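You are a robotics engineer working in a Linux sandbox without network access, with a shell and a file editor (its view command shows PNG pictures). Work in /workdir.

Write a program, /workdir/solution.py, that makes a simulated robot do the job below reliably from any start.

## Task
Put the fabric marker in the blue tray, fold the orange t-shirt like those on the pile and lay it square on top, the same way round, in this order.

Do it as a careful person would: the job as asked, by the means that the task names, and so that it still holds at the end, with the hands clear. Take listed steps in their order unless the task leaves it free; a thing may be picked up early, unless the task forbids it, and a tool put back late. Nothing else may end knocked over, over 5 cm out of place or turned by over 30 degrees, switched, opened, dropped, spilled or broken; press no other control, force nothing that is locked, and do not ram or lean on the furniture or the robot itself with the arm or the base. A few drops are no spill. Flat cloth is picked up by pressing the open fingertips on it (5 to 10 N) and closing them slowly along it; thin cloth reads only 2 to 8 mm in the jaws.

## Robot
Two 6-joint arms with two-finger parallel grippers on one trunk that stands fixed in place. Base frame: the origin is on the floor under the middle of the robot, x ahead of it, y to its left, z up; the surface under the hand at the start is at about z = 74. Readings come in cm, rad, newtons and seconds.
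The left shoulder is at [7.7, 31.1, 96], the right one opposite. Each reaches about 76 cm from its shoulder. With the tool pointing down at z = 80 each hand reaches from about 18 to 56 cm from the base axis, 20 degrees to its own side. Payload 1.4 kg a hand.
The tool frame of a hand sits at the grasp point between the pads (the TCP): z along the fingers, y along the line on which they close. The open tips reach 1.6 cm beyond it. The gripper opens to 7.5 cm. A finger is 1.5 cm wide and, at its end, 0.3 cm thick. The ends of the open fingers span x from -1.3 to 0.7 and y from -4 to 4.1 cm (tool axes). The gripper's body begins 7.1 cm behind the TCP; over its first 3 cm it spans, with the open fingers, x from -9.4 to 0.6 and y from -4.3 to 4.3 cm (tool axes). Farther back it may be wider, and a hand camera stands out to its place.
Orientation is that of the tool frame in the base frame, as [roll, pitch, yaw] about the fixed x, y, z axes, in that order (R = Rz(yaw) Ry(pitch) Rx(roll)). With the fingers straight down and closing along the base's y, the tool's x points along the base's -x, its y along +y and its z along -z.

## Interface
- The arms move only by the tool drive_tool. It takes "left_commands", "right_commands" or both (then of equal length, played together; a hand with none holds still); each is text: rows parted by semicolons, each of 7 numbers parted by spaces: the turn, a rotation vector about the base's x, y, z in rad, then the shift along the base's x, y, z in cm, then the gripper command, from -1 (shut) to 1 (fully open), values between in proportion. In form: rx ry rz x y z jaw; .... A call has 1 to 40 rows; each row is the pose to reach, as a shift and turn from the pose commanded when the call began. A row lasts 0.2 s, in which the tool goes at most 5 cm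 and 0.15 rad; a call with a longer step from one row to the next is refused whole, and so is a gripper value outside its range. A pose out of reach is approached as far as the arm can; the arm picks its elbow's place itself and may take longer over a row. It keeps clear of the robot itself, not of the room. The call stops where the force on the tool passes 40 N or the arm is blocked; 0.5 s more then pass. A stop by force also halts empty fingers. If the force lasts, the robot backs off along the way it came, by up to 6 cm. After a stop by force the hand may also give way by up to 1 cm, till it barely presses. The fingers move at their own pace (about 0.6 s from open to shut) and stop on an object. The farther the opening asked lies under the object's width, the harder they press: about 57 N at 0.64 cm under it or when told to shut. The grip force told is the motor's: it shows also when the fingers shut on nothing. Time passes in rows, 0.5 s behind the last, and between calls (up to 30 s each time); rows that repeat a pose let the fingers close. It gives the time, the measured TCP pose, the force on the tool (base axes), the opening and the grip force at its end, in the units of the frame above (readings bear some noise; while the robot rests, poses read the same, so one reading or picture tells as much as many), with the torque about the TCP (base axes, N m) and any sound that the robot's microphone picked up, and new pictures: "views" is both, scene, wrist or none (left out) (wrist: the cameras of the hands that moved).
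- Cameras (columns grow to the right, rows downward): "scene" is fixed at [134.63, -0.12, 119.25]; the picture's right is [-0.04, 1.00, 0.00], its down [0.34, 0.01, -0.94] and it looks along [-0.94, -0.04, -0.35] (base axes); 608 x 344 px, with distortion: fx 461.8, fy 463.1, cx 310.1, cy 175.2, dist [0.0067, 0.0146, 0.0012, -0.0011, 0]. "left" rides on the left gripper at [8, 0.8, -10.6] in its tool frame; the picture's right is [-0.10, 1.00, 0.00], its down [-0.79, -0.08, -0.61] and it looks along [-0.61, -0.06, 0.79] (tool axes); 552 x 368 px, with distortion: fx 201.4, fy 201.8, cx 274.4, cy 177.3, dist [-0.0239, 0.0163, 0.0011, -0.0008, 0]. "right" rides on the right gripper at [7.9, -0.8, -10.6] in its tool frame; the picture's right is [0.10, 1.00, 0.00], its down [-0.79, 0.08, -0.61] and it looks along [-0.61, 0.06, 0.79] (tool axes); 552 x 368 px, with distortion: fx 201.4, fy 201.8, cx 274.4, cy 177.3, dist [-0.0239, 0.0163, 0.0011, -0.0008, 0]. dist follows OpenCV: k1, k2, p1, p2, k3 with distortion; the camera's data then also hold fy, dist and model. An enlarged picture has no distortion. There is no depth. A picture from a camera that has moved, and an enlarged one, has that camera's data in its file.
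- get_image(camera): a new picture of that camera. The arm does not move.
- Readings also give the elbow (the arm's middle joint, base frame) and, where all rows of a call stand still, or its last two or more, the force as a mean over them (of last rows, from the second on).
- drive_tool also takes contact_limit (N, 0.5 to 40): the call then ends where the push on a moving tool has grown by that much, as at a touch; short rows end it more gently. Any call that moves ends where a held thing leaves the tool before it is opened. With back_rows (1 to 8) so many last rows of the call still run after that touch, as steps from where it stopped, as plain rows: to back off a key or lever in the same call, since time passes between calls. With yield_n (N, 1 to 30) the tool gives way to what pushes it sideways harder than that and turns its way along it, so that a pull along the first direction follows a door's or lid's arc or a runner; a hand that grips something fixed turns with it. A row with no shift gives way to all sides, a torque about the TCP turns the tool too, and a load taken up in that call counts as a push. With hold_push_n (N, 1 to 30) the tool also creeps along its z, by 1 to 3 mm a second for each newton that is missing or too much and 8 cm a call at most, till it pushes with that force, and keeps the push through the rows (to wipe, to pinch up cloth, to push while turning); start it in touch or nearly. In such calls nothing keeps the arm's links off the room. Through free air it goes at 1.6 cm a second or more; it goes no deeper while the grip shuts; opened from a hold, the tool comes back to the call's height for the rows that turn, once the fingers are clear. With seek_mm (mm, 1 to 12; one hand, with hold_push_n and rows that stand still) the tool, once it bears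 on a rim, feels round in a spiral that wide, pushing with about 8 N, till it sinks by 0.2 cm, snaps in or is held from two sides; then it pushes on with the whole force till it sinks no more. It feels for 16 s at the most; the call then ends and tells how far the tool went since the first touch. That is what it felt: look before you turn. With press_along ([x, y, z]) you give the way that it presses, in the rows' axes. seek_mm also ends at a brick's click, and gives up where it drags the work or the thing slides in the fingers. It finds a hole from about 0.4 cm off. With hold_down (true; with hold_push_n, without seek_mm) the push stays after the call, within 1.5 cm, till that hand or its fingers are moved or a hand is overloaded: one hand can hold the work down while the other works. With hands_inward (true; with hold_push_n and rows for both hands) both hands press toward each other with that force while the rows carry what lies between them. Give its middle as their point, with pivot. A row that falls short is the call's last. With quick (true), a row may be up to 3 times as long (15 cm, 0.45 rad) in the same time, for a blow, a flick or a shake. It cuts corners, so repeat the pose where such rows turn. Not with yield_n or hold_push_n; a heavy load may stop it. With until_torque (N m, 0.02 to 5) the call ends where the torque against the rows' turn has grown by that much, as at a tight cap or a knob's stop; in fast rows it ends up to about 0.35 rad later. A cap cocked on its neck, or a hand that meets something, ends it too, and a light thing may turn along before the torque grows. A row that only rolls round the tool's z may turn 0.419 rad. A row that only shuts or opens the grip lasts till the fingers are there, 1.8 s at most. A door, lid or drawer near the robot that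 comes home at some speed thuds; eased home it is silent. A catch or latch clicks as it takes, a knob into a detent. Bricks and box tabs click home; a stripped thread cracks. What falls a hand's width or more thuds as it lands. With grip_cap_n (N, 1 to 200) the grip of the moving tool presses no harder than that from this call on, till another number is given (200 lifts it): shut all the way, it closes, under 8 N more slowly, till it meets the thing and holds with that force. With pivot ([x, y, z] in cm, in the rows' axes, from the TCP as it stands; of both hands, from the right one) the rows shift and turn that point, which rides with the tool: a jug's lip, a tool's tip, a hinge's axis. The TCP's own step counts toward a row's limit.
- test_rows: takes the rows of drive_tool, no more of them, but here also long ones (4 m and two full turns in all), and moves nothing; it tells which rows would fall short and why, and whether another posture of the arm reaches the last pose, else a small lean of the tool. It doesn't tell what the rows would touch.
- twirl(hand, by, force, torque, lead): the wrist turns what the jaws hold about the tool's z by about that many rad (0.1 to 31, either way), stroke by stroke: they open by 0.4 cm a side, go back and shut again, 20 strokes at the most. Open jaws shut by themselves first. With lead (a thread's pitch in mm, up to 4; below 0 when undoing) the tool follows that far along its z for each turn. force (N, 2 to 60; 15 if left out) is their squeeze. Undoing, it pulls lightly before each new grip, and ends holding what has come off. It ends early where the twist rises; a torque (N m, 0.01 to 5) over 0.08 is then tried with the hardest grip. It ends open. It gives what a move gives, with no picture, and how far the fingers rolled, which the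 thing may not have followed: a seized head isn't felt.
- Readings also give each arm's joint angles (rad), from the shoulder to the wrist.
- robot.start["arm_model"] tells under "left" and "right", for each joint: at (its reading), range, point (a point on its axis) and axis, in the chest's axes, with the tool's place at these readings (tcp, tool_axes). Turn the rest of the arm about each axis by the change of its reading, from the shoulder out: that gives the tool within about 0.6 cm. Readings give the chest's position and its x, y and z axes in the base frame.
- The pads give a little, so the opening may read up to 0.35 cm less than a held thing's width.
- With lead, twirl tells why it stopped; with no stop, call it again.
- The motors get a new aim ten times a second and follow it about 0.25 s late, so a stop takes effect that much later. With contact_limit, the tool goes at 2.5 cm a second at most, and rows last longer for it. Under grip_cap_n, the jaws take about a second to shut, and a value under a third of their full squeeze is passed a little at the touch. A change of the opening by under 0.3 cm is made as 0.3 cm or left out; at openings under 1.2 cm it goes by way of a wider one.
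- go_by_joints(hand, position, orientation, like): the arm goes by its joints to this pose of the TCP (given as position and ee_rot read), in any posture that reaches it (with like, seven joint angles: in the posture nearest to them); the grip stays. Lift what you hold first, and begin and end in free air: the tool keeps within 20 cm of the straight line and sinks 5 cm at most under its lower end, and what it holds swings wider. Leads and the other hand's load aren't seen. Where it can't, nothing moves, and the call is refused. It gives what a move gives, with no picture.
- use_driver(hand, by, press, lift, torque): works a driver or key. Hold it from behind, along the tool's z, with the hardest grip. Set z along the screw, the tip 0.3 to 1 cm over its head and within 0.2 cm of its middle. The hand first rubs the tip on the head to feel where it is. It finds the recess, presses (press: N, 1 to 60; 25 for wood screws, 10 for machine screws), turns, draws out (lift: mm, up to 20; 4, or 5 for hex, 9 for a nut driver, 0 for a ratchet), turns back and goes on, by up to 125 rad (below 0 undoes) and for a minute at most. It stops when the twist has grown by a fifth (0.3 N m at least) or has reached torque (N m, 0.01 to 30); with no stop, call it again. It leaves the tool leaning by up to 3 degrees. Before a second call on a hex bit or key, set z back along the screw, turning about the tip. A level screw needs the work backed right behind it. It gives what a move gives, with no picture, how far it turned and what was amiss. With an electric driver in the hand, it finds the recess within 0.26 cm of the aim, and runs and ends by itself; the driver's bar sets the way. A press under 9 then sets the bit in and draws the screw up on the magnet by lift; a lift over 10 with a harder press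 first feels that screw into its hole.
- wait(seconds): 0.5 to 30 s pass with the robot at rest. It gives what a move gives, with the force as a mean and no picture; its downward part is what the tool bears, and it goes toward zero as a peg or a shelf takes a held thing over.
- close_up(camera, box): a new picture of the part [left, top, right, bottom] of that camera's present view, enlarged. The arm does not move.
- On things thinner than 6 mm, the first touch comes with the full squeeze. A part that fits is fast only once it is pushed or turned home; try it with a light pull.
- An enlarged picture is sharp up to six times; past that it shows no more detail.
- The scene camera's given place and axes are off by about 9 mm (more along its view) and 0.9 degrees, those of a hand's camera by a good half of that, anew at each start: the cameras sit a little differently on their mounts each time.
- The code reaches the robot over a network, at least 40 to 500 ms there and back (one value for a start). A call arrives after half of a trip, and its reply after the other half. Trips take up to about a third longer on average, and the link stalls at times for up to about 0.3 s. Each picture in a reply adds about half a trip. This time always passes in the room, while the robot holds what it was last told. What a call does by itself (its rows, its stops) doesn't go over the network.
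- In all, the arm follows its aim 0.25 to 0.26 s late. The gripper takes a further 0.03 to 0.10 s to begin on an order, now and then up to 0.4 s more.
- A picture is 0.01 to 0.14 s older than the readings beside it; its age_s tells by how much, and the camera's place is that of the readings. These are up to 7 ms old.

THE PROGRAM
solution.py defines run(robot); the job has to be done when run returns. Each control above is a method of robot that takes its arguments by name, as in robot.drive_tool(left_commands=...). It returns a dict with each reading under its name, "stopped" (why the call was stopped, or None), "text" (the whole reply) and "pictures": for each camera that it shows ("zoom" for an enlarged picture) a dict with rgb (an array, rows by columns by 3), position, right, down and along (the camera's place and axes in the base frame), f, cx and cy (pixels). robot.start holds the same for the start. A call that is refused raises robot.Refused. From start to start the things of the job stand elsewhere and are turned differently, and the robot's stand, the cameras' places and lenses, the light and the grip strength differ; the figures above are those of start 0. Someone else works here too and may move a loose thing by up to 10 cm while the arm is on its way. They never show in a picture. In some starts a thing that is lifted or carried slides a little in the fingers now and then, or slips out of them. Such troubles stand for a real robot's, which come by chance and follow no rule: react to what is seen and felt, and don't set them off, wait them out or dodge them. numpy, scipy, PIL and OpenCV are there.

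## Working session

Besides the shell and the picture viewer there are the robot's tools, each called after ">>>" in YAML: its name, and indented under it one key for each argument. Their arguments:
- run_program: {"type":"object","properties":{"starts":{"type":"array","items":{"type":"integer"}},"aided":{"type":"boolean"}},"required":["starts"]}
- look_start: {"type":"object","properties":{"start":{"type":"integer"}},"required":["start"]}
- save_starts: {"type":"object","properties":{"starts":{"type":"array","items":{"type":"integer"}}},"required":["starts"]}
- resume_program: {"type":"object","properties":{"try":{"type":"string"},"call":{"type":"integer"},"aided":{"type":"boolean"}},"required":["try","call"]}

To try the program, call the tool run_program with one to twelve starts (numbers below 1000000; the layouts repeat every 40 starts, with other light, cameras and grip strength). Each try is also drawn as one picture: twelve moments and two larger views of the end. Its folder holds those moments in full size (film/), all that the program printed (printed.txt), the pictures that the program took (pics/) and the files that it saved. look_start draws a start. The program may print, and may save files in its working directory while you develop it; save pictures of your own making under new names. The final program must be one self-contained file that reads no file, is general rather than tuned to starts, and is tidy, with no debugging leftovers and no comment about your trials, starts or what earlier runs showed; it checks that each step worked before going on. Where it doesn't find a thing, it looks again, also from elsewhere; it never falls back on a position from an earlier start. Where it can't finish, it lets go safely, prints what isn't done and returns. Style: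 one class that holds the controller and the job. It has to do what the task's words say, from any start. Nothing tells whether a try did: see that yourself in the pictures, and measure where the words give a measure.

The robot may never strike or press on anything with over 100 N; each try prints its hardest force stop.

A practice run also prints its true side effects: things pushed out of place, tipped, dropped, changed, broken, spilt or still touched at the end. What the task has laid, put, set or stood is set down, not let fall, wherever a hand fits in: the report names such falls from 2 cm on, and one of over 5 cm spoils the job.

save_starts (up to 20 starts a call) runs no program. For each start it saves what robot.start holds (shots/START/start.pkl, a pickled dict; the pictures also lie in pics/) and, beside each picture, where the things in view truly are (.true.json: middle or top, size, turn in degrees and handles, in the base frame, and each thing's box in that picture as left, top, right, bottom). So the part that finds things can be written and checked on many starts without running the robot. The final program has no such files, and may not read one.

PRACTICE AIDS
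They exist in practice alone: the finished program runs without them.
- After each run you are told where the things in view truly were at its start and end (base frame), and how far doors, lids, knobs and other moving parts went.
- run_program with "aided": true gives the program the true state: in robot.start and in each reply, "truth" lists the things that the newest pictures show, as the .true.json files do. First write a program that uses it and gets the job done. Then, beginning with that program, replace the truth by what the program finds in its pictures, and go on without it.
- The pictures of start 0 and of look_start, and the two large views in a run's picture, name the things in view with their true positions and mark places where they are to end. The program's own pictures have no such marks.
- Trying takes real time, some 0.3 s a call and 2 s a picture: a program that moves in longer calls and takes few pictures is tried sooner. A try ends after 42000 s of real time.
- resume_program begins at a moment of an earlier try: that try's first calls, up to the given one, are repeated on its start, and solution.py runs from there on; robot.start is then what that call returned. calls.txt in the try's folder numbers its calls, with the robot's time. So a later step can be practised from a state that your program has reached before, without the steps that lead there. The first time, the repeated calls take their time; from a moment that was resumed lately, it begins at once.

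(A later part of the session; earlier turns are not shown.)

```bash
cd /workdir; for r in 040_start203 041_start203 042_start203 043_start203; do echo == $r; head -42 runs/$r/out.txt | cut -c1-175; done
```

```text
== 040_start203
['stopped', 'text', 'every row is in reach', 'pictures']
rest t=3.40 dq [-0.3 -0.5  0.7 -0.5 -0.0 -0.2] d [-0.0 -0.2 -0.1] F [-1.8 -1.7 -2.3] q [ 33.0   7.0  92.0  82.0   1.0  16.0] 
 t=4.70 dq [-0.3 -0.6  0.7 -0.6  0.1 -0.3] d [ 0.0 -0.1 -0.0] F [-0.8 -1.8 -0.1] q  
hover t=9.30 dq [ 0.2  0.5 -0.2  0.9 -0.3  0.2] d [-0.3  0.3 -0.5] F [ 4.0 -1.1  0.2] q [-22.0  68.0  33.0  56.0  11.0 -24.0] 
 t=10.60 dq [ 0.1  0.4  0.1 -0.0 -0.3  0.3] d [-0.1  0.1 -0.5] F [ 3.1 -1.4  0.7] q  
 t=11.90 dq [ 0.1  0.4  0.6 -0.0 -0.2  0.3] d [-0.2  0.2 -0.7] F [ 3.7 -1.7  0.7] q  
 t=13.10 dq [ 0.1  0.3  0.7 -0.1 -0.2  0.3] d [-0.3  0.2 -0.7] F [ 3.7 -1.2 -1.4] q  
 t=14.40 dq [ 0.1  0.3  0.7 -0.1 -0.2  0.3] d [-0.3  0.2 -0.7] F [ 3.2 -1.3  1.0] q  
 t=15.70 dq [ 0.1  0.3  0.8 -0.2 -0.2  0.3] d [-0.3  0.2 -0.7] F [ 1.8 -0.4  0.0] q  
 t=16.90 dq [ 0.1  0.3  0.8 -0.2 -0.2  0.3] d [-0.3  0.2 -0.7] F [ 2.3 -1.4 -0.2] q  
 t=18.20 dq [ 0.1  0.2  0.9 -0.2 -0.2  0.3] d [-0.3  0.2 -0.7] F [ 2.8 -2.0  0.2] q  
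 t=19.50 dq [ 0.1  0.2  0.9 -0.2 -0.2  0.3] d [-0.3  0.2 -0.7] F [ 3.5 -0.4 -0.5] q  
 t=20.80 dq [ 0.1  0.2  1.0 -0.2 -0.2  0.3] d [-0.3  0.2 -0.7] F [ 3.5 -0.6 -0.2] q  
 t=22.00 dq [ 0.1  0.2  1.0 -0.2 -0.2  0.3] d [-0.3  0.2 -0.7] F [ 3.4 -0.3  0.4] q  
low t=23.60 dq [ 0.1 -1.1  1.5 -0.0 -0.2  0.3] d [-0.3  0.2  0.2] F [-4.8  2.4 -0.9] q [-23.0  65.0  42.0  48.0  11.0 -24.0] 
 t=24.90 dq [ 0.1 -1.3  1.3 -0.4 -0.2  0.2] d [-0.0  0.1  0.6] F [-4.9  1.4  0.1] q  
 t=26.10 dq [ 0.1 -1.3  1.2 -0.3 -0.2  0.2] d [-0.0  0.1  0.6] F [-4.0  1.7 -0.2] q  
 t=27.30 dq [ 0.1 -1.2  1.1 -0.3 -0.2  0.2] d [-0.0  0.1  0.6] F [-3.8  2.0 -1.2] q  
 t=28.60 dq [ 0.1 -1.2  1.0 -0.2 -0.2  0.2] d [-0.0  0.1  0.6] F [-3.0  1.6  0.1] q  
top1.0 t=32.40 dq [-0.2  0.9  0.4 -1.5  0.4  0.2] d [ 0.7 -0.2 -0.7] F [ 1.5 -0.5  0.2] q [-10.0  32.0  38.0  78.0  15.0 -48.0] 
 t=33.60 dq [-0.2  0.7  0.8 -0.9  0.4  0.3] d [ 0.4 -0.1 -0.8] F [-0.5  0.6 -1.2] q  
 t=34.90 dq [-0.2  0.8  0.6 -0.8  0.4  0.2] d [ 0.4 -0.1 -0.8] F [-2.2  1.1 -2.6] q  
 t=36.10 dq [-0.2  0.7  0.8 -1.0  0.3  0.3] d [ 0.4 -0.1 -0.8] F [-1.4  0.6 -1.5] q  
knee t=39.40 dq [ 0.3 -0.8  0.1 -0.6 -0.5  0.2] d [ 0.2  0.1  1.0] F [-4.7  2.9 -0.9] q [-22.0  56.0  35.0  46.0  18.0 -60.0] 
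 t=40.70 dq [ 0.3 -0.8 -0.1 -0.6 -0.4  0.2] d [ 0.3  0.1  1.1] F [-2.8  2.0  0.0] q  
 t=42.00 dq [ 0.3 -0.8 -0.0 -0.7 -0.4  0.2] d [ 0.3  0.1  1.1] F [-1.9  2.4 -0.1] q  
 t=43.30 dq [ 0.3 -0.8 -0.0 -0.7 -0.4  0.2] d [ 0.3  0.1  1.1] F [-2.4  1.2 -0.2] q  
 t=44.50 dq [ 0.3 -0.8 -0.1 -0.7 -0.4  0.2] d [ 0.3  0.1  1.1] F [-2.8  1.7 -0.5] q  
 t=45.80 dq [ 0.3 -0.8 -0.1 -0.7 -0.4  0.2] d [ 0.3  0.1  1.0] F [-1.2  1.0 -0.8] q  
end t=49.30 dq [-0.3  0.7  0.9  0.0  0.3 -0.2] d [-0.7 -0.1 -1.0] F [ 1.7 -0.4 -0.5] q [ -6.0  38.0  97.0  21.0   2.0 -49.0] 
 t=50.50 dq [-0.3  0.7  1.6  0.0  0.4 -0.2] d [-1.2  0.0 -1.4] F [ 0.1  0.3  0.1] q  
 t=51.80 dq [-0.3  0.6  1.7 -0.2  0.4 -0.2] d [-1.1  0.0 -1.3] F [-0.7  0.2 -0.8] q  
 t=53.00 dq [-0.3  0.8  1.3  0.1  0.4 -0.3] d [-1.1 -0.0 -1.3] F [-1.0  0.6 -0.6] q  
 t=54.30 dq [-0.3  0.7  1.0  0.0  0.5 -0.3] d [-0.8 -0.0 -1.1] F [-0.5 -0.1 -0.5] q  
 t=55.50 dq [-0.3  0.7  0.9  0.1  0.5 -0.3] d [-0.8 -0.0 -1.0] F [ 0.0 -0.1 -1.3] q  
low t=58.40 dq [ 0.4 -0.1  0.2  1.0 -0.5 -0.5] d [-0.4  0.4 -0.2] F [-1.5  1.0  0.1] q [-22.0  67.0  39.0  50.0  11.0 -24.0] 
 t=59.70 dq [ 0.3 -0.2  0.0 -0.0 -0.4 -0.6] d [ 0.1  0.1  0.2] F [ 2.3 -0.4 -0.2] q  
 t=60.90 dq [ 0.3 -0.4  0.3 -0.2 -0.5 -0.5] d [ 0.1  0.1  0.2] F [ 2.4 -0.6  0.0] q  
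 t=62.20 dq [ 0.3 -0.4  0.4 -0.3 -0.5 -0.5] d [ 0.1  0.1  0.2] F [ 2.3 -0.9 -0.3] q  
 t=63.50 dq [ 0.3 -0.1 -0.2  0.2 -0.4 -0.6] d [ 0.1  0.1  0.2] F [ 2.2  0.0  0.0] q  
top1.8 t=69.30 dq [-0.3 -0.7  0.8 -1.1  0.5  0.1] d [ 0.1 -0.1  0.4] F [-2.1  0.3 -2.5] q [-10.0  30.0  39.0  78.0  15.0 -48.0] 
 t=70.60 dq [-0.3 -0.5  0.4 -0.7  0.5  0.0] d [ 0.1 -0.1  0.4] F [-3.2  0.2 -3.4] q  
== 041_start203
['stopped', 'text', 'taken', 'pictures']
top          t=6.50 dq [ 0.5 -0.3 -1.0  1.1 -0.7  0.9] d [-0.4  0.2  0.5] F [-0.1  0.1  1.4] 
knee e13     t=10.00 dq [ 0.3  0.9 -1.1  2.1 -0.6  0.4] d [-0.4  0.4 -0.7] F [-2.1  1.0  0.1] 
end e13      t=14.00 dq [ 0.0  0.0  0.0  0.0  0.0  0.0] d [ 0.0  0.0  0.0] F [-1.1  0.0  0.0] stopped in row 13 (left hand): the arm was blocked; the comm
top          t=17.00 dq [ 0.2  3.9 -7.3  2.2 -0.6  0.1] d [ 1.1 -0.1  0.5] F [ 2.8 -0.2  2.6] 
knee e23     t=23.10 dq [ 0.0  0.0  0.0  0.0  0.0  0.0] d [ 0.0  0.0  0.0] F [-1.1 -0.1  0.9] stopped in row 23 (left hand): the arm was blocked; the comm
end e23      t=30.80 dq [ 0.0  0.0  0.0  0.0  0.0  0.0] d [ 0.0  0.0  0.0] F [-1.8  0.4 -0.9] stopped in row 32 (left hand): the arm was blocked; the comm
top          t=34.10 dq [  0.2   6.9 -13.3   6.2  -0.9   0.2] d [ 1.0 -0.2  0.5] F [ 3.0  0.1  1.9] 
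knee e9      t=35.80 dq [-10.9  22.1  -2.1 -31.7   1.8 -10.9] d [ 0.7  0.2  0.4] F [ 1.0 -0.2 -0.4] 
end e9       t=40.30 dq [ 0.0 -1.8  0.9 -1.8  0.2 -0.2] d [ 0.6 -0.0  1.2] F [-2.9 -0.5  0.3] 
top          t=43.60 dq [ 0.6  4.2 -9.9  3.2 -0.9  0.6] d [ 1.1  0.1  1.4] F [-0.1  0.1  1.0] 
knee e17     t=47.90 dq [ 0.6  2.3 -5.4  1.7 -0.3  1.3] d [ 0.8  0.4  0.6] F [ 3.6 -0.7  0.0] 
end e17      t=52.60 dq [ 0.0  0.0  0.0  0.0  0.0  0.0] d [ 0.0  0.0  0.0] F [-0.3  0.2 -0.6] stopped in row 17 (left hand): the arm was blocked; the comm
top          t=55.60 dq [  0.5   6.4 -13.7   7.0  -0.8   0.1] d [ 0.7  0.1  1.0] F [ 1.0  0.3  1.2] 
knee e32     t=58.60 dq [  0.5   6.6 -12.0   6.4  -0.3   0.8] d [ 0.4  0.3 -0.4] F [ 0.8 -0.1  0.1] 
end e32      t=68.10 dq [ 0.0  0.0  0.0  0.0  0.0  0.0] d [ 0.0  0.0  0.0] F [-1.3  0.9 -0.8] stopped in row 40 (left hand): the arm was blocked; the comm
top          t=71.10 dq [ 0.3  4.3 -8.9  3.0 -0.5  0.2] d [ 1.1 -0.0  0.8] F [ 2.9  0.2  2.1] 
== 042_start203
sync         t=4.80 q [  21.9   62.4   32.0   49.1  107.1   59.5] d [-0.3 -0.1 -0.5] a [ 0.6  1.1 -0.9] F [ 4.9 -1.0  0.8] 
hold0 13     t=11.50 q [  6.3  36.8  98.7  22.9  92.9  48.7] d [-2.4  0.2 -2.5] a [ 1.0  4.4  0.3] F [-1.2  0.0 -0.4] stopped in row 13 (left hand): the arm was blocked; the c
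t: 11.5
left_position: [50.91, 22.59, 80.33]
left_ee_rot: [-2.883, 0.281, -2.354]
left_force: [-1.2, 0.0, -0.4]
left_torque: [0.02, 0.02, 0.03]
left_grip_width: 0.0
left_grasp_force: 42.7
left_joint angles: [0.11, 0.642, 0.0, 1.723, 0.4, 1.621, 0.85]
left_elbow: [23.69, 28.1, 117.1]
right_position: [27.07, -45.11, 100.41]
right_ee_rot: [-3.133, -0.007, 2.838]
right_force: [1.1, 0.5, -0.3]
right_torque: [0.02, -0.01, -0.02]
right_grip_width: 7.49
right_grasp_force: 0.1
right_joint angles: [-0.571, 0.117, 0.0, 1.606, 1.421, 1.581, -0.267]
right_elbow: [10.29, -32.7, 122.18]
left joints allow a turn about the tool's z of: [2.967, -1.222]
chest position: [-0.0, 0.01, 96.01]
chest axes: [[1.0, 0.0, 0.0], [0.0, 1.0, 0.0], [0.0, 0.0, 1.0]]
stops so far: 1
stopped in row 13 (left hand): the arm was blocked; the commanded pose is now the measured one
             t=12.80 q [  6.3  36.7  98.0  22.9  92.8  48.7] d [-1.8  0.2 -2.1] a [ 0.9  3.6  0.3] F [-1.0  0.4  0.2] 
             t=14.10 q [  6.3  36.7  97.9  22.9  92.8  48.7] d [-1.8  0.2 -2.1] a [ 0.9  3.6  0.3] F [-1.5  0.9  0.3] 
             t=15.30 q [  6.3  36.7  97.9  22.9  92.8  48.7] d [-1.8  0.2 -2.0] a [ 0.9  3.6  0.3] F [-0.5 -0.1 -0.3] 
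sync         t=17.00 q [  21.9   62.2   31.6   49.6  107.2   60.0] d [-0.3 -0.0 -0.1] a [ 0.3  1.0 -0.5] F [-1.3  1.2 -0.6] 
hold1 14     t=23.90 q [  6.3  36.7  98.9  23.4  92.9  48.8] d [-2.6  0.2 -2.5] a [ 1.1  4.9  0.3] F [-2.0 -0.1  0.4] stopped in row 14 (left hand): the arm was blocked; the c
sync         t=25.60 q [  21.8   62.3   31.6   49.5  107.0   60.0] d [-0.3  0.0 -0.2] a [ 0.1  1.0 -0.4] F [-1.0  1.6  0.5] 
hold2 15     t=32.70 q [  6.4  36.8  98.5  23.5  92.9  48.7] d [-2.5  0.2 -2.4] a [ 1.1  4.8  0.2] F [-2.0 -0.7 -0.9] stopped in row 15 (left hand): the arm was blocked; the c
sync         t=34.40 q [  21.8   62.1   32.4   49.0  107.0   59.7] d [-0.3 -0.0 -0.4] a [ 0.3  1.1 -0.8] F [ 2.6 -1.3  0.4] 
hold3 16     t=41.20 q [  6.3  36.7  97.1  23.0  92.8  48.7] d [-1.3  0.1 -1.6] a [ 0.8  2.9  0.3] F [-0.4 -0.3 -0.8] 
             t=42.40 q [  6.3  36.7  96.6  23.0  92.8  48.7] d [-1.0  0.0 -1.3] a [ 0.7  2.3  0.3] F [-0.6 -0.2 -1.0] 
             t=43.70 q [  6.3  36.7  96.6  23.0  92.8  48.7] d [-1.0  0.0 -1.3] a [ 0.7  2.3  0.3] F [-1.6  0.8 -1.4] 
             t=45.00 q [  6.3  36.7  96.5  23.0  92.8  48.7] d [-1.0  0.0 -1.3] a [ 0.8  2.3  0.3] F [-0.4 -1.3 -0.8] 
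sync         t=46.60 q [  21.8   62.4   31.5   49.6  107.1   59.9] d [-0.3 -0.0 -0.2] a [ 0.3  1.1 -0.4] F [-1.3 -0.1  0.6] 
hold4 17     t=53.60 q [  6.2  36.7  97.3  22.7  92.6  48.9] d [-1.4  0.1 -1.7] a [ 0.5  2.8  0.4] F [-0.6  0.5 -1.4] 
sync         t=55.30 q [  21.8   61.9   32.4   48.9  107.1   59.8] d [-0.3  0.0 -0.2] a [ 0.2  0.8 -0.6] F [-0.7  1.2 -0.3] 
hold5 18     t=62.50 q [  6.2  37.0  96.6  23.4  92.7  49.0] d [-1.2  0.1 -1.6] a [ 0.6  3.0  0.6] F [-0.9  0.0 -0.6] 
sync         t=64.20 q [  21.9   62.8   30.3   50.2  107.2   59.9] d [-0.2 -0.1 -0.1] a [ 0.3  0.9 -0.5] F [ 1.7 -1.0  0.7] 
hold7 20     t=71.80 q [  6.3  36.7  97.0  23.1  92.7  49.0] d [-1.3  0.0 -1.6] a [ 0.6  2.9  0.5] F [ 0.0 -0.7 -0.4] 
== 043_start203
sync         t=4.80 q [  21.7   62.1   32.3   49.8  106.9   59.7] d [-0.5  0.1 -0.5] a [ 0.5  1.7 -0.8] F [ 1.8 -0.1  0.3] 
t13,2.5 13   t=11.50 q [  6.3  36.7  98.6  22.9  92.9  48.8] d [-2.2  0.2 -2.3] a [ 1.0  4.2  0.5] F [-0.4  0.1  0.3] stopped in row 13 (left hand): the arm was blocked; the c
sync         t=13.20 q [  21.7   62.5   32.6   49.1  106.8   59.7] d [-0.4  0.1 -1.0] a [ 0.5  1.8 -0.8] F [ 3.8 -1.3  0.4] 
t16,4 16     t=20.50 q [  6.2  36.9  98.4  23.8  92.7  48.7] d [-2.5  0.2 -2.4] a [ 0.9  5.0  0.2] F [-1.3  0.0 -0.4] stopped in row 16 (left hand): the arm was blocked; the c
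sync         t=22.20 q [  21.9   62.1   32.5   49.0  107.1   59.9] d [-0.4 -0.0 -0.5] a [ 0.3  1.3 -0.6] F [-2.5  0.6 -0.8] 
t16,6 16     t=29.60 q [  6.4  36.7  99.1  23.3  92.7  48.7] d [-2.8  0.1 -2.6] a [ 0.9  5.1  0.1] F [-1.0 -0.1 -0.6] stopped in row 16 (left hand): the arm was blocked; the c
sync         t=31.30 q [  21.8   62.4   32.0   49.3  107.1   59.9] d [-0.3  0.0 -0.4] a [ 0.3  1.1 -0.5] F [ 3.1 -0.6  1.4] 
t20,5 20     t=39.50 q [  6.3  36.7  97.5  23.7  92.7  48.6] d [-1.9  0.1 -1.9] a [ 0.7  3.9  0.2] F [-1.4 -0.8  0.0] stopped in row 20 (left hand): the arm was blocked; the c
sync         t=41.20 q [  21.8   62.0   33.4   48.6  107.0   59.8] d [-0.4  0.0 -0.8] a [ 0.5  1.6 -0.7] F [ 1.0 -0.5  0.3] 
t20,7 20     t=49.40 q [  6.4  34.7  99.0  21.9  92.7  48.8] d [-1.6  0.0 -0.9] a [ 0.5  1.7  0.3] F [-1.7 -0.1 -0.7] stopped in row 20 (left hand): the arm was blocked; the c
sync         t=51.00 q [  21.8   61.9   32.7   48.9  106.9   59.7] d [-0.4 -0.0 -0.4] a [ 0.2  1.2 -0.8] F [-3.8  2.1 -1.4] 
t20,10 20    t=59.20 q [  6.3  35.1  98.7  21.9  92.7  48.8] d [-1.5  0.1 -1.1] a [ 0.5  1.8  0.4] F [-1.5  0.3  0.0] stopped in row 20 (left hand): the arm was blocked; the c
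sync         t=61.00 q [  21.8   61.9   32.9   48.8  106.9   59.8] d [-0.4  0.0 -0.4] a [ 0.3  1.1 -0.6] F [-1.7  1.1 -0.5] 
t24,4 24     t=69.90 q [  6.5  36.7  98.9  23.8  93.1  48.9] d [-2.8  0.2 -2.6] a [ 1.3  5.3  0.3] F [-2.0  1.5  0.0] stopped in row 24 (left hand): the arm was blocked; the c
sync         t=71.60 q [  21.8   62.4   32.4   49.0  107.2   59.9] d [-0.3  0.0 -0.7] a [ 0.4  1.4 -0.5] F [ 3.3 -1.3  0.8] 
t24,6 24     t=80.60 q [  6.4  35.2  98.3  22.3  92.7  48.8] d [-1.4 -0.0 -0.9] a [ 0.6  1.8  0.1] F [-2.3 -0.2 -1.0] stopped in row 24 (left hand): the arm was blocked; the c
sync         t=82.20 q [  21.7   62.4   32.0   48.9  107.2   60.0] d [-0.1  0.1 -0.4] a [ 0.3  0.8 -0.3] F [ 4.6 -3.0  1.1] 
t24,8 24     t=90.60 q [  6.2  37.0  96.8  23.3  92.6  48.6] d [-1.4  0.1 -1.7] a [ 0.6  3.1  0.1] F [-0.6  0.1 -0.2] 
sync         t=92.30 q [  21.8   62.4   31.3   49.8  107.2   59.8] d [-0.3 -0.0 -0.2] a [ 0.3  1.0 -0.6] F [-3.7  2.3 -1.1] 
t24,12 24    t=101.20 q [  6.4  34.9  98.1  22.4  92.8  48.8] d [-1.3 -0.0 -0.7] a [ 0.7  1.6  0.3] F [-1.6  0.1 -0.1] stopped in row 24 (left hand): the arm was blocked; the 
sync         t=102.90 q [  21.7   62.2   32.4   48.8  107.0   59.8] d [-0.2  0.1 -0.4] a [ 0.3  1.0 -0.6] F [ 3.3 -1.2  0.7] 
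s16,1 16     t=110.30 q [  6.3  35.7  98.4  22.4  92.9  48.8] d [-1.7  0.1 -1.4] a [ 0.8  2.6  0.4] F [-2.4 -0.3 -1.1] stopped in row 16 (left hand): the arm was blocked; the 
sync         t=112.00 q [  21.9   62.2   32.8   48.8  107.1   59.5] d [-0.4  0.0 -0.7] a [ 0.7  1.4 -0.8] F [ 1.1 -1.0  1.0] 
s20,1 20     t=120.10 q [  6.4  36.9  98.8  23.9  92.7  49.0] d [-2.9  0.1 -2.7] a [ 0.9  5.6  0.4] F [-2.0  0.2 -0.5] stopped in row 20 (left hand): the arm was blocked; the 
sync         t=121.80 q [  21.8   62.5   31.7   49.5  107.3   59.9] d [-0.3  0.0 -0.4] a [ 0.5  1.1 -0.4] F [ 2.7 -0.7  0.0] 
s24,1 24     t=130.70 q [  6.4  35.9  98.4  23.5  92.8  48.8] d [-2.2  0.1 -1.7] a [ 0.9  3.9  0.3] F [-1.0 -0.2 -0.1] stopped in row 24 (left hand): the arm was blocked; the 
sync         t=132.40 q [  21.7   61.6   33.4   48.3  107.0   59.9] d [-0.3  0.1 -0.3] a [ 0.2  0.9 -0.5] F [-1.9  1.3 -0.6] 
s16,2 16     t=139.70 q [  6.3  34.4  98.6  21.5  92.8  48.9] d [-1.1  0.0 -0.4] a [ 0.4  0.6  0.5] F [-1.6  0.0 -1.1] stopped in row 16 (left hand): the arm was blocked; the 
sync         t=141.50 q [  21.7   62.5   31.7   49.2  106.9   59.8] d [-0.2  0.0 -0.3] a [ 0.1  0.9 -0.7] F [ 3.8 -2.3  1.1] 
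s20,2 20     t=149.60 q [  6.4  36.7  98.5  23.2  92.8  48.7] d [-2.4  0.1 -2.3] a [ 1.0  4.4  0.2] F [-2.6  0.0 -0.3] stopped in row 20 (left hand): the arm was blocked; the 
sync         t=151.30 q [  21.8   61.9   32.8   49.0  107.1   59.8] d [-0.4  0.1 -0.5] a [ 0.5  1.3 -0.6] F [-2.4  0.5 -0.5] 
s24,2 24     t=160.20 q [  6.3  35.4  98.5  22.5  92.8  48.8] d [-1.7  0.1 -1.2] a [ 0.7  2.4  0.3] F [-1.8  0.0 -0.6] stopped in row 24 (left hand): the arm was blocked; the 
sync         t=161.90 q [  21.9   62.2   33.0   48.8  107.1   60.0] d [-0.5 -0.0 -0.9] a [ 0.4  1.5 -0.5] F [-3.2  0.9 -0.2] 
s30,2 30     t=171.50 q [  6.3  35.2  97.3  22.7  92.7  48.7] d [-1.0 -0.0 -0.4] a [ 0.6  1.2  0.2] F [-1.9 -0.2  0.1] 
sync         t=173.20 q [  21.8   61.9   33.3   48.8  107.1   59.9] d [-0.5  0.1 -0.7] a [ 0.5  1.5 -0.5] F [-2.1 -0.5 -0.3] 
s30,1 30     t=183.30 q [  6.2  35.2  98.7  23.3  92.4  48.7] d [-2.1  0.1 -1.2] a [ 0.4  3.3  0.2] F [-2.2  0.7 -0.5] stopped in row 30 (left hand): the arm was blocked; the 
sync         t=185.20 q [  21.6   62.2   31.6   49.5  106.8   59.7] d [-0.2  0.1 -0.1] a [ 0.1  0.9 -0.7] F [ 1.1  0.6  1.0] 
t30,8 30     t=194.80 q [  6.4  36.8  97.0  23.1  92.9  48.8] d [-1.4  0.0 -1.7] a [ 0.8  3.0  0.3] F [ 0.4  0.8 -0.4] 
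```

```bash
cd /workdir; ls; ls runs | tail -5; wc -l src/*.py; cat src/e_fold.py
```

```text
__pycache__
dev
out.txt
pics
runs
shots
solution.py
src
start0
050_start146
050_start151
050_start157
050_start203
050_start243
  367 src/a_base.py
  356 src/b_see.py
  237 src/c_find.py
  182 src/d_marker.py
  239 src/e_fold.py
   44 src/f_run.py
 1425 total
    # ---------------------------------------------------------------- the shirt

    FOLD_PLACE, FOLD_ANGLE = np.array([42.8, 4.0, TABLE]), 0.7      # where both hands can fold the sides
    PRESS = 8.5                         # N on the cloth while the fingers close
    BEND = 1.45                         # what a fold adds to the width beyond its line
    SIDE_STRETCH, STRIP_STRETCH, LAID_STRETCH = 1.7, 0.5, 1.0       # the hands part to keep the cloth taut
    HEM_DROP, HEM_SHORT = 1.6, 2.0      # the hem is held lower and laid shorter, for the cloth gathered in its grip
    SKEW = 0.025                        # turn of the cross fold, which keeps the hem's flared corner under the top
    GRIP_INSET = 3.5                    # from the strip's edges to the hands
    LEAST_SPACING = 10.5                # between the hands, so that their bodies stay apart
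    TOE_IN = 0.3                        # the fingers point inward by this much while the strip hangs
    SMOOTHING = 4.6                     # the last of the way onto the pile, which draws the shirt flat

    def pinch(self, grips, widths, thickness):
        """Press the open fingertips on the cloth at each hand's (point, axes) and close them along it.
        A hand that gets less than its thickness has missed a layer and tries again."""
        def press(rows):
            return self.move(1.2, [row[2] for row in rows], **{
                hand: [(grips[hand][0] + UP * height, None, widths[hand] * part) for height, part, _ in rows]
                for hand in todo})

        todo, push = list(grips), self.PRESS
        for attempt in range(3):
            self.must_move(2.5, **{hand: [(grips[hand][0] + UP * 2.0, grips[hand][1], widths[hand])] for hand in todo})
            self.settle(*todo)
            shut = [(-0.3, 0.0, push), (-0.36, 0.0, push)]
            if not press([(height, 1.0, 0.0) for height in (1.4, 1.0, 0.65, 0.3, 0.0)]
                         + [(0.0, 1.0, push * part) for part in (0.15, 0.35, 0.65, 1.0, 1.0)]
                         + [(-0.06 * k, 1 - 0.16 * k, push) for k in range(1, 5)] + shut):
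                press(shut)
            self.must_move(1.2, **{hand: [(grips[hand][0] + UP * 0.6, None, None)] for hand in grips})
            todo = [hand for hand in todo if not (thickness[hand] if attempt < 2 else 0.08) < self.opening(hand) < 1.5]
            if not todo:
                return
            self.must_move(2.0, **{
                hand: [(None, None, widths[hand]), (None, None, None), (grips[hand][0] + UP * 2.5, None, None)]
                for hand in todo})
            push = min(push + 1.5, 10.0)
        raise Failed("the cloth could not be pinched")

    def carry(self, poses):
        """Take both hands through these pairs of poses and make sure that they still hold the cloth."""
        self.must_move(4.4, slack=3.0, **{hand: [(*pair[hand], 0.0) for pair in poses] for hand in HANDS})
        if min(self.opening(hand) for hand in HANDS) < 0.04:
            raise Failed("the shirt slipped out of a hand")

    def let_go(self, width, aside):
        """Open the hands a little and draw them out of the cloth, up and to one side."""
        offsets = (UP * 0.2 + aside * 0.5, UP * 0.5 + aside * 0.7, UP * 3 + aside, UP * 9 + aside * 1.5)
        self.must_move(3.0, **{hand: [(self.goal[hand][0] + offset, None, width) for offset in offsets]
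                               for hand in HANDS})

    def grip_fold_line(self, half, yaws, pitches):
        """Pinch the flat shirt at its shoulder and its hem, this far left of its middle, and lift it a little.
        Gives the distance between the grips, and the hands' poses."""
        widths, found_again = {"left": 3.2, "right": 3.8}, False
        for _ in range(4):
            shirt = self.shirt
            along, across = unit(shirt["angle"]), unit(shirt["angle"] + pi / 2)
            axes = {hand: tool(shirt["angle"] + yaws[hand], pitches[hand]) for hand in HANDS}
            line = shirt["hem"] + across * half
            shoulder = line + along * (shirt["u"][abs(shirt["v"] - half) < 0.4].max() - 2.0) + UP * 0.2
            hem = line + along * 2.4 + UP * 0.8
            self.must_move(left=[(shoulder + UP * 14, axes["left"], widths["left"]), (shoulder + UP * 9, None, None)],
                           right=[(hem + UP * 17 + along * 6 - across * 18, axes["right"], widths["right"]),
                                  (hem + UP * 8 + along * 3 - across * 11, None, None)])
            if self.still_there(shirt, [self.look(hand) for hand in HANDS]) or found_again:
                break
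            self.shirt = self.search("flat shirt", self.find_shirt)
            found_again = (np.linalg.norm(self.shirt["hem"] - shirt["hem"]) < 1
                           and abs(wrap(self.shirt["angle"] - shirt["angle"])) < 0.03)
        else:
            raise Failed("the shirt does not stay in one place")
        for _ in range(3):
            if not self.is_clear("right", hem - along * 0.8, axes["right"], self.PRESS + 3):
                hem = hem + along * 0.7
        self.must_move(2.5, left=[(shoulder + UP * 5, None, None), (shoulder + UP * 2, None, None)],
                       right=[(hem + UP * 2.5 + along - across * 4, None, None), (hem + UP * 2, None, None)])
        points = {"left": shoulder, "right": hem}
        self.pinch({hand: (points[hand], axes[hand]) for hand in HANDS}, widths, {"left": 0.08, "right": 0.27})
        lift = {"left": UP * 4.6, "right": UP * 4.2 - across * 2.5}
        poses = [{hand: (points[hand] + lift[hand] * part, axes[hand]) for hand in HANDS} for part in (0.5, 1.0)]
        self.carry(poses)
        return np.linalg.norm(shoulder - hem), poses[-1]

    def fold_sides(self):
        """Lift the shirt by its left fold line and lay it to and fro, so that both sides end under its front."""
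        yaws, pitches = {"left": 0.0, "right": -0.45}, {"left": 0.47, "right": -0.5}
        half = self.pile["width"] / 2 - self.BEND
        spacing, lifted = self.grip_fold_line(half, yaws, pitches)

        def pair(middle, angle, raised=1.0, laid=0.0):
            """Both hands' poses, with the shirt that far raised and that far laid down again."""
            along, across = unit(angle), unit(angle + pi / 2)
            drop = {"left": 0.0, "right": raised * (UP * self.HEM_DROP * (1 - laid) + across * self.HEM_SHORT * laid)}
            pitch = {hand: pitches[hand] * (1 - raised) + (0.03 + 0.31 * SIDE[hand]) * raised for hand in HANDS}
            return {hand: (middle + along * SIDE[hand] * (spacing + self.SIDE_STRETCH * raised) / 2 - drop[hand],
                           turn(-along * 0.3 * laid) @ tool(angle + yaws[hand], pitch[hand])) for hand in HANDS}

        def over_place(sideways, height):
            return self.FOLD_PLACE + unit(self.FOLD_ANGLE + pi / 2) * sideways + UP * height

        # From the top to the knee the hanging side is laid out; from there the front is drawn back over it.
        hang = self.shirt["half_span"] + half + 1.1
        knee = np.array([-12.0, 2 * half + 0.6])
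        top = np.array([knee[0] + 1.15 * (hang - knee[1]), hang])
        end = np.array([half - 0.7, 1.3])
        begin = (lifted["left"][0] + lifted["right"][0]) / 2
        turned = atan2(*(lifted["left"][0] - lifted["right"][0])[1::-1]) - self.FOLD_ANGLE
        self.carry([pair(begin + (over_place(*top) - begin) * t, self.FOLD_ANGLE + turned * max(0, 1 - t) ** 1.6, t)
                    for t in eased(22)])
        stretches = 0.83 * eased(19), 0.83 + 0.17 * eased(6)      # a halt keeps the arms from overshooting
        for stretch in stretches:
            self.carry([pair(over_place(*(top + (knee - top) * t)), self.FOLD_ANGLE) for t in stretch])
        for stretch in stretches:
            self.carry([pair(over_place(*(knee + (end - knee) * t + 4.25 * t * (1 - t))), self.FOLD_ANGLE, 1.0, t)
                        for t in stretch])
        self.let_go(2.5, unit(self.FOLD_ANGLE + pi / 2))

    def find_strip(self, views):
        """The shirt with its sides folded under: its hem's middle, its angle and its measures."""
        found = self.patches(views, around(self.FOLD_PLACE, 30), [TABLE + CLOTH], is_orange)
        if not found or len(found[0]) < 500 * CELLS ** 2:
            return None
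        points = found[0]
        angle = self.mirror_axis(points, self.FOLD_ANGLE + np.arange(-0.3, 0.3, 0.005))[0]
        middle, length, width = self.rectangle(points, angle)
        hem = middle - unit(angle) * length / 2
        u, v = (points - hem) @ unit(angle), (points - hem) @ unit(angle + pi / 2)
        collar = np.percentile(u, 99.8)
        likeness = self.find_chest(views, hem + unit(angle) * (collar - 11) + UP * CLOTH, angle)[0]
        if abs(width - self.pile["width"]) > 5 or abs(collar - self.shirt["length"]) > 5 or likeness < 0.25:
            return None
        return {"points": points, "hem": hem, "angle": angle, "u": u, "v": v, "length": collar, "width": width}

    def look_at_strip(self):
        """See that the pile is where it was, and how the strip lies."""
        along, across = unit(self.FOLD_ANGLE), unit(self.FOLD_ANGLE + pi / 2)
        poses = {hand: [(self.FOLD_PLACE + across * 17 * SIDE[hand] - along * 2 + UP * 22,
                         tool(self.FOLD_ANGLE - SIDE[hand] * 1.4, 0.15), OPEN)] for hand in HANDS}
        self.must_move(left=poses["left"], right=[(self.pile["middle"] + [1, 9, 18], tool(-0.9, -0.25), OPEN)])
        if not self.still_there(self.pile, [self.look("right")]):
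            self.pile = self.search("pile", lambda seen: self.find_pile(seen, around(self.pile["middle"], 24)))
        self.must_move(**poses)
        views = [self.look(hand) for hand in HANDS] + [self.scene_view(around(self.FOLD_PLACE, 25), (TABLE, TABLE + 2))]
        return self.search("evenly folded strip", self.find_strip, views)

    def fold_onto_pile(self, strip):
        """Lift the strip by its middle, so that it hangs doubled, and lay it on the pile from the far edge."""
        pile = self.pile
        yaws, pitches = {"left": -pi / 2, "right": pi / 2 - 0.2}, {"left": 0.7, "right": 0.42}
        along, across = unit(strip["angle"]), unit(strip["angle"] + pi / 2)
        crease = strip["length"] / 2 - 0.5
        edges = strip["v"][abs(strip["u"] - crease) < 0.5]
        begin = strip["hem"] + along * crease + across * (edges.min() + edges.max()) / 2 + UP * CLOTH
        spacing, facing = max(np.ptp(edges) - 2 * self.GRIP_INSET, self.LEAST_SPACING), strip["angle"] - self.SKEW

        def pair(middle, angle, hanging=0.0, laid=0.0):
            """Both hands' poses, with the strip that far hanging and that far laid down again."""
            line = unit(angle + pi / 2)
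            stretch = self.STRIP_STRETCH * hanging + self.LAID_STRETCH * laid ** 2
            return {hand: (middle + line * SIDE[hand] * (spacing + stretch) / 2,
                           turn(line * 0.12 * laid) @ tool(angle + yaws[hand], pitches[hand] + self.TOE_IN * hanging))
                    for hand in HANDS}

        grips, width = pair(begin, facing), 5.0
        self.must_move(**{hand: [(point + UP * 8 + across * SIDE[hand] * 2, axes, width)]
                          for hand, (point, axes) in grips.items()})
        self.pinch(grips, dict.fromkeys(HANDS, width), dict.fromkeys(HANDS, 0.42))
        hang = strip["length"] - crease + 0.3
        lifted = begin + UP * (hang + 1.5)
        self.carry([pair(begin + (lifted - begin) * t, facing, t) for t in eased(8)])

        # The hanging ends touch down beyond the pile's collar edge and are drawn onto it at the last.
        toward, leftward = unit(pile["angle"]), unit(pile["angle"] + pi / 2)
        top = pile["middle"] + toward * (pile["length"] / 2 + 3.1) + leftward * 0.6 + UP * (hang + 0.6)
        end = pile["middle"] - toward * (pile["length"] / 2 - 1.9) + UP * 2.2
        low, short = top - UP * self.SMOOTHING, end + toward * self.SMOOTHING + UP * 0.4
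        turned = wrap(pile["angle"] - facing)
        self.carry([pair(lifted + (top - lifted) * [t, t, min(1, 2 * t)], facing + turned * min(1, 1.3 * t), 1)
                    for t in eased(17)])

        def arc(t):
            return pair(low + (short - low) * t + (UP - toward) * 2.83 * t * (1 - t), pile["angle"],
                        np.clip((0.8 - t) / 0.35, 0, 1), t)

        self.carry([pair(top + (low - top) * t, pile["angle"], 1) for t in eased(3)]
                   + [arc(0.9 * t) for t in eased(8)])
        self.settle(*HANDS)
        self.carry([arc(t) for t in (0.92, 0.96, 1.0)]
                   + [pair(short + (end - short) * t, pile["angle"], 0, 1) for t in eased(6)])
        self.let_go(2.2, toward * 0.9)

    def look_at_pile(self):
        """Take the left hand away and look at the pile from above and from both sides."""
        middle, angle = self.pile["middle"], self.pile["angle"]
        self.must_move(left=[((30, 0, 100), tool(-1.0, 0.3), OPEN), self.rest_pose("left")],
                       right=[(np.r_[middle[:2] + [-3, -6], 99], tool(1.2, 0.1), OPEN)])
        views = []
        for ahead, aside, height, yaw, pitch in ((0, 3, 103, 1.45, -0.22), (-1, 2, 101, -1.3, -0.3)):
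            tip = np.r_[middle[:2], height] + unit(angle) * ahead + unit(angle + pi / 2) * aside
            self.must_move(right=[(tip, tool(angle + yaw, pitch), OPEN)])
            views.append(self.look("right"))
        self.must_move(right=[((27, -45, 103), tool(-0.3), OPEN)])
        return views + [self.scene_view(around(middle, 16), (TABLE, middle[2] + 5))]

    def pile_fault(self, views):
        """What is wrong with the way the shirt lies on the pile, if anything."""
        pile = self.pile
        middle, angle = pile["middle"], pile["angle"]
        top = self.height_of(views, middle, angle, (8, 7), middle[2] + np.arange(-1, 6, 0.25))[0]
        likeness, offset = self.find_chest(views, np.r_[middle[:2], top], angle)
        found = self.patches(views[:-1], around(middle, 20), [middle[2] + 1.2], is_orange, 0.85)
        if top < middle[2] + 1 or not found:
            return "the shirt is not seen on the pile"
        if likeness < 0.45 or abs(offset[1]) > 2.5:
            return "the collar is not in the middle on top"
        reach = abs((found[0] - middle) @ turn(UP * angle))[:, :2].max(axis=0)
        overhang = (reach - np.array([pile["length"], pile["width"]]) / 2 - PILE_FRINGE).max()
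        return f"the shirt overhangs the pile by {overhang:.1f} cm" if overhang > 2.5 else None

    def fold_shirt(self):
        """Fold the shirt onto the pile. After a mishap, go on if it still lies flat or as a strip."""
        strip = None
        for _ in range(3):
            try:
                if strip is None:
                    self.fold_sides()
                    strip = self.look_at_strip()
                return self.fold_onto_pile(strip)
            except Failed as trouble:
                self.withdraw()
                views = self.tour(self.look) + self.scene_views()
                strip, flat = self.find_strip(views), self.find_shirt(views)
                if not (strip or flat):
                    raise Failed(f"{trouble}, and the shirt no longer lies smooth")
                self.shirt = flat or self.shirt
        raise Failed("three attempts at folding failed")
```

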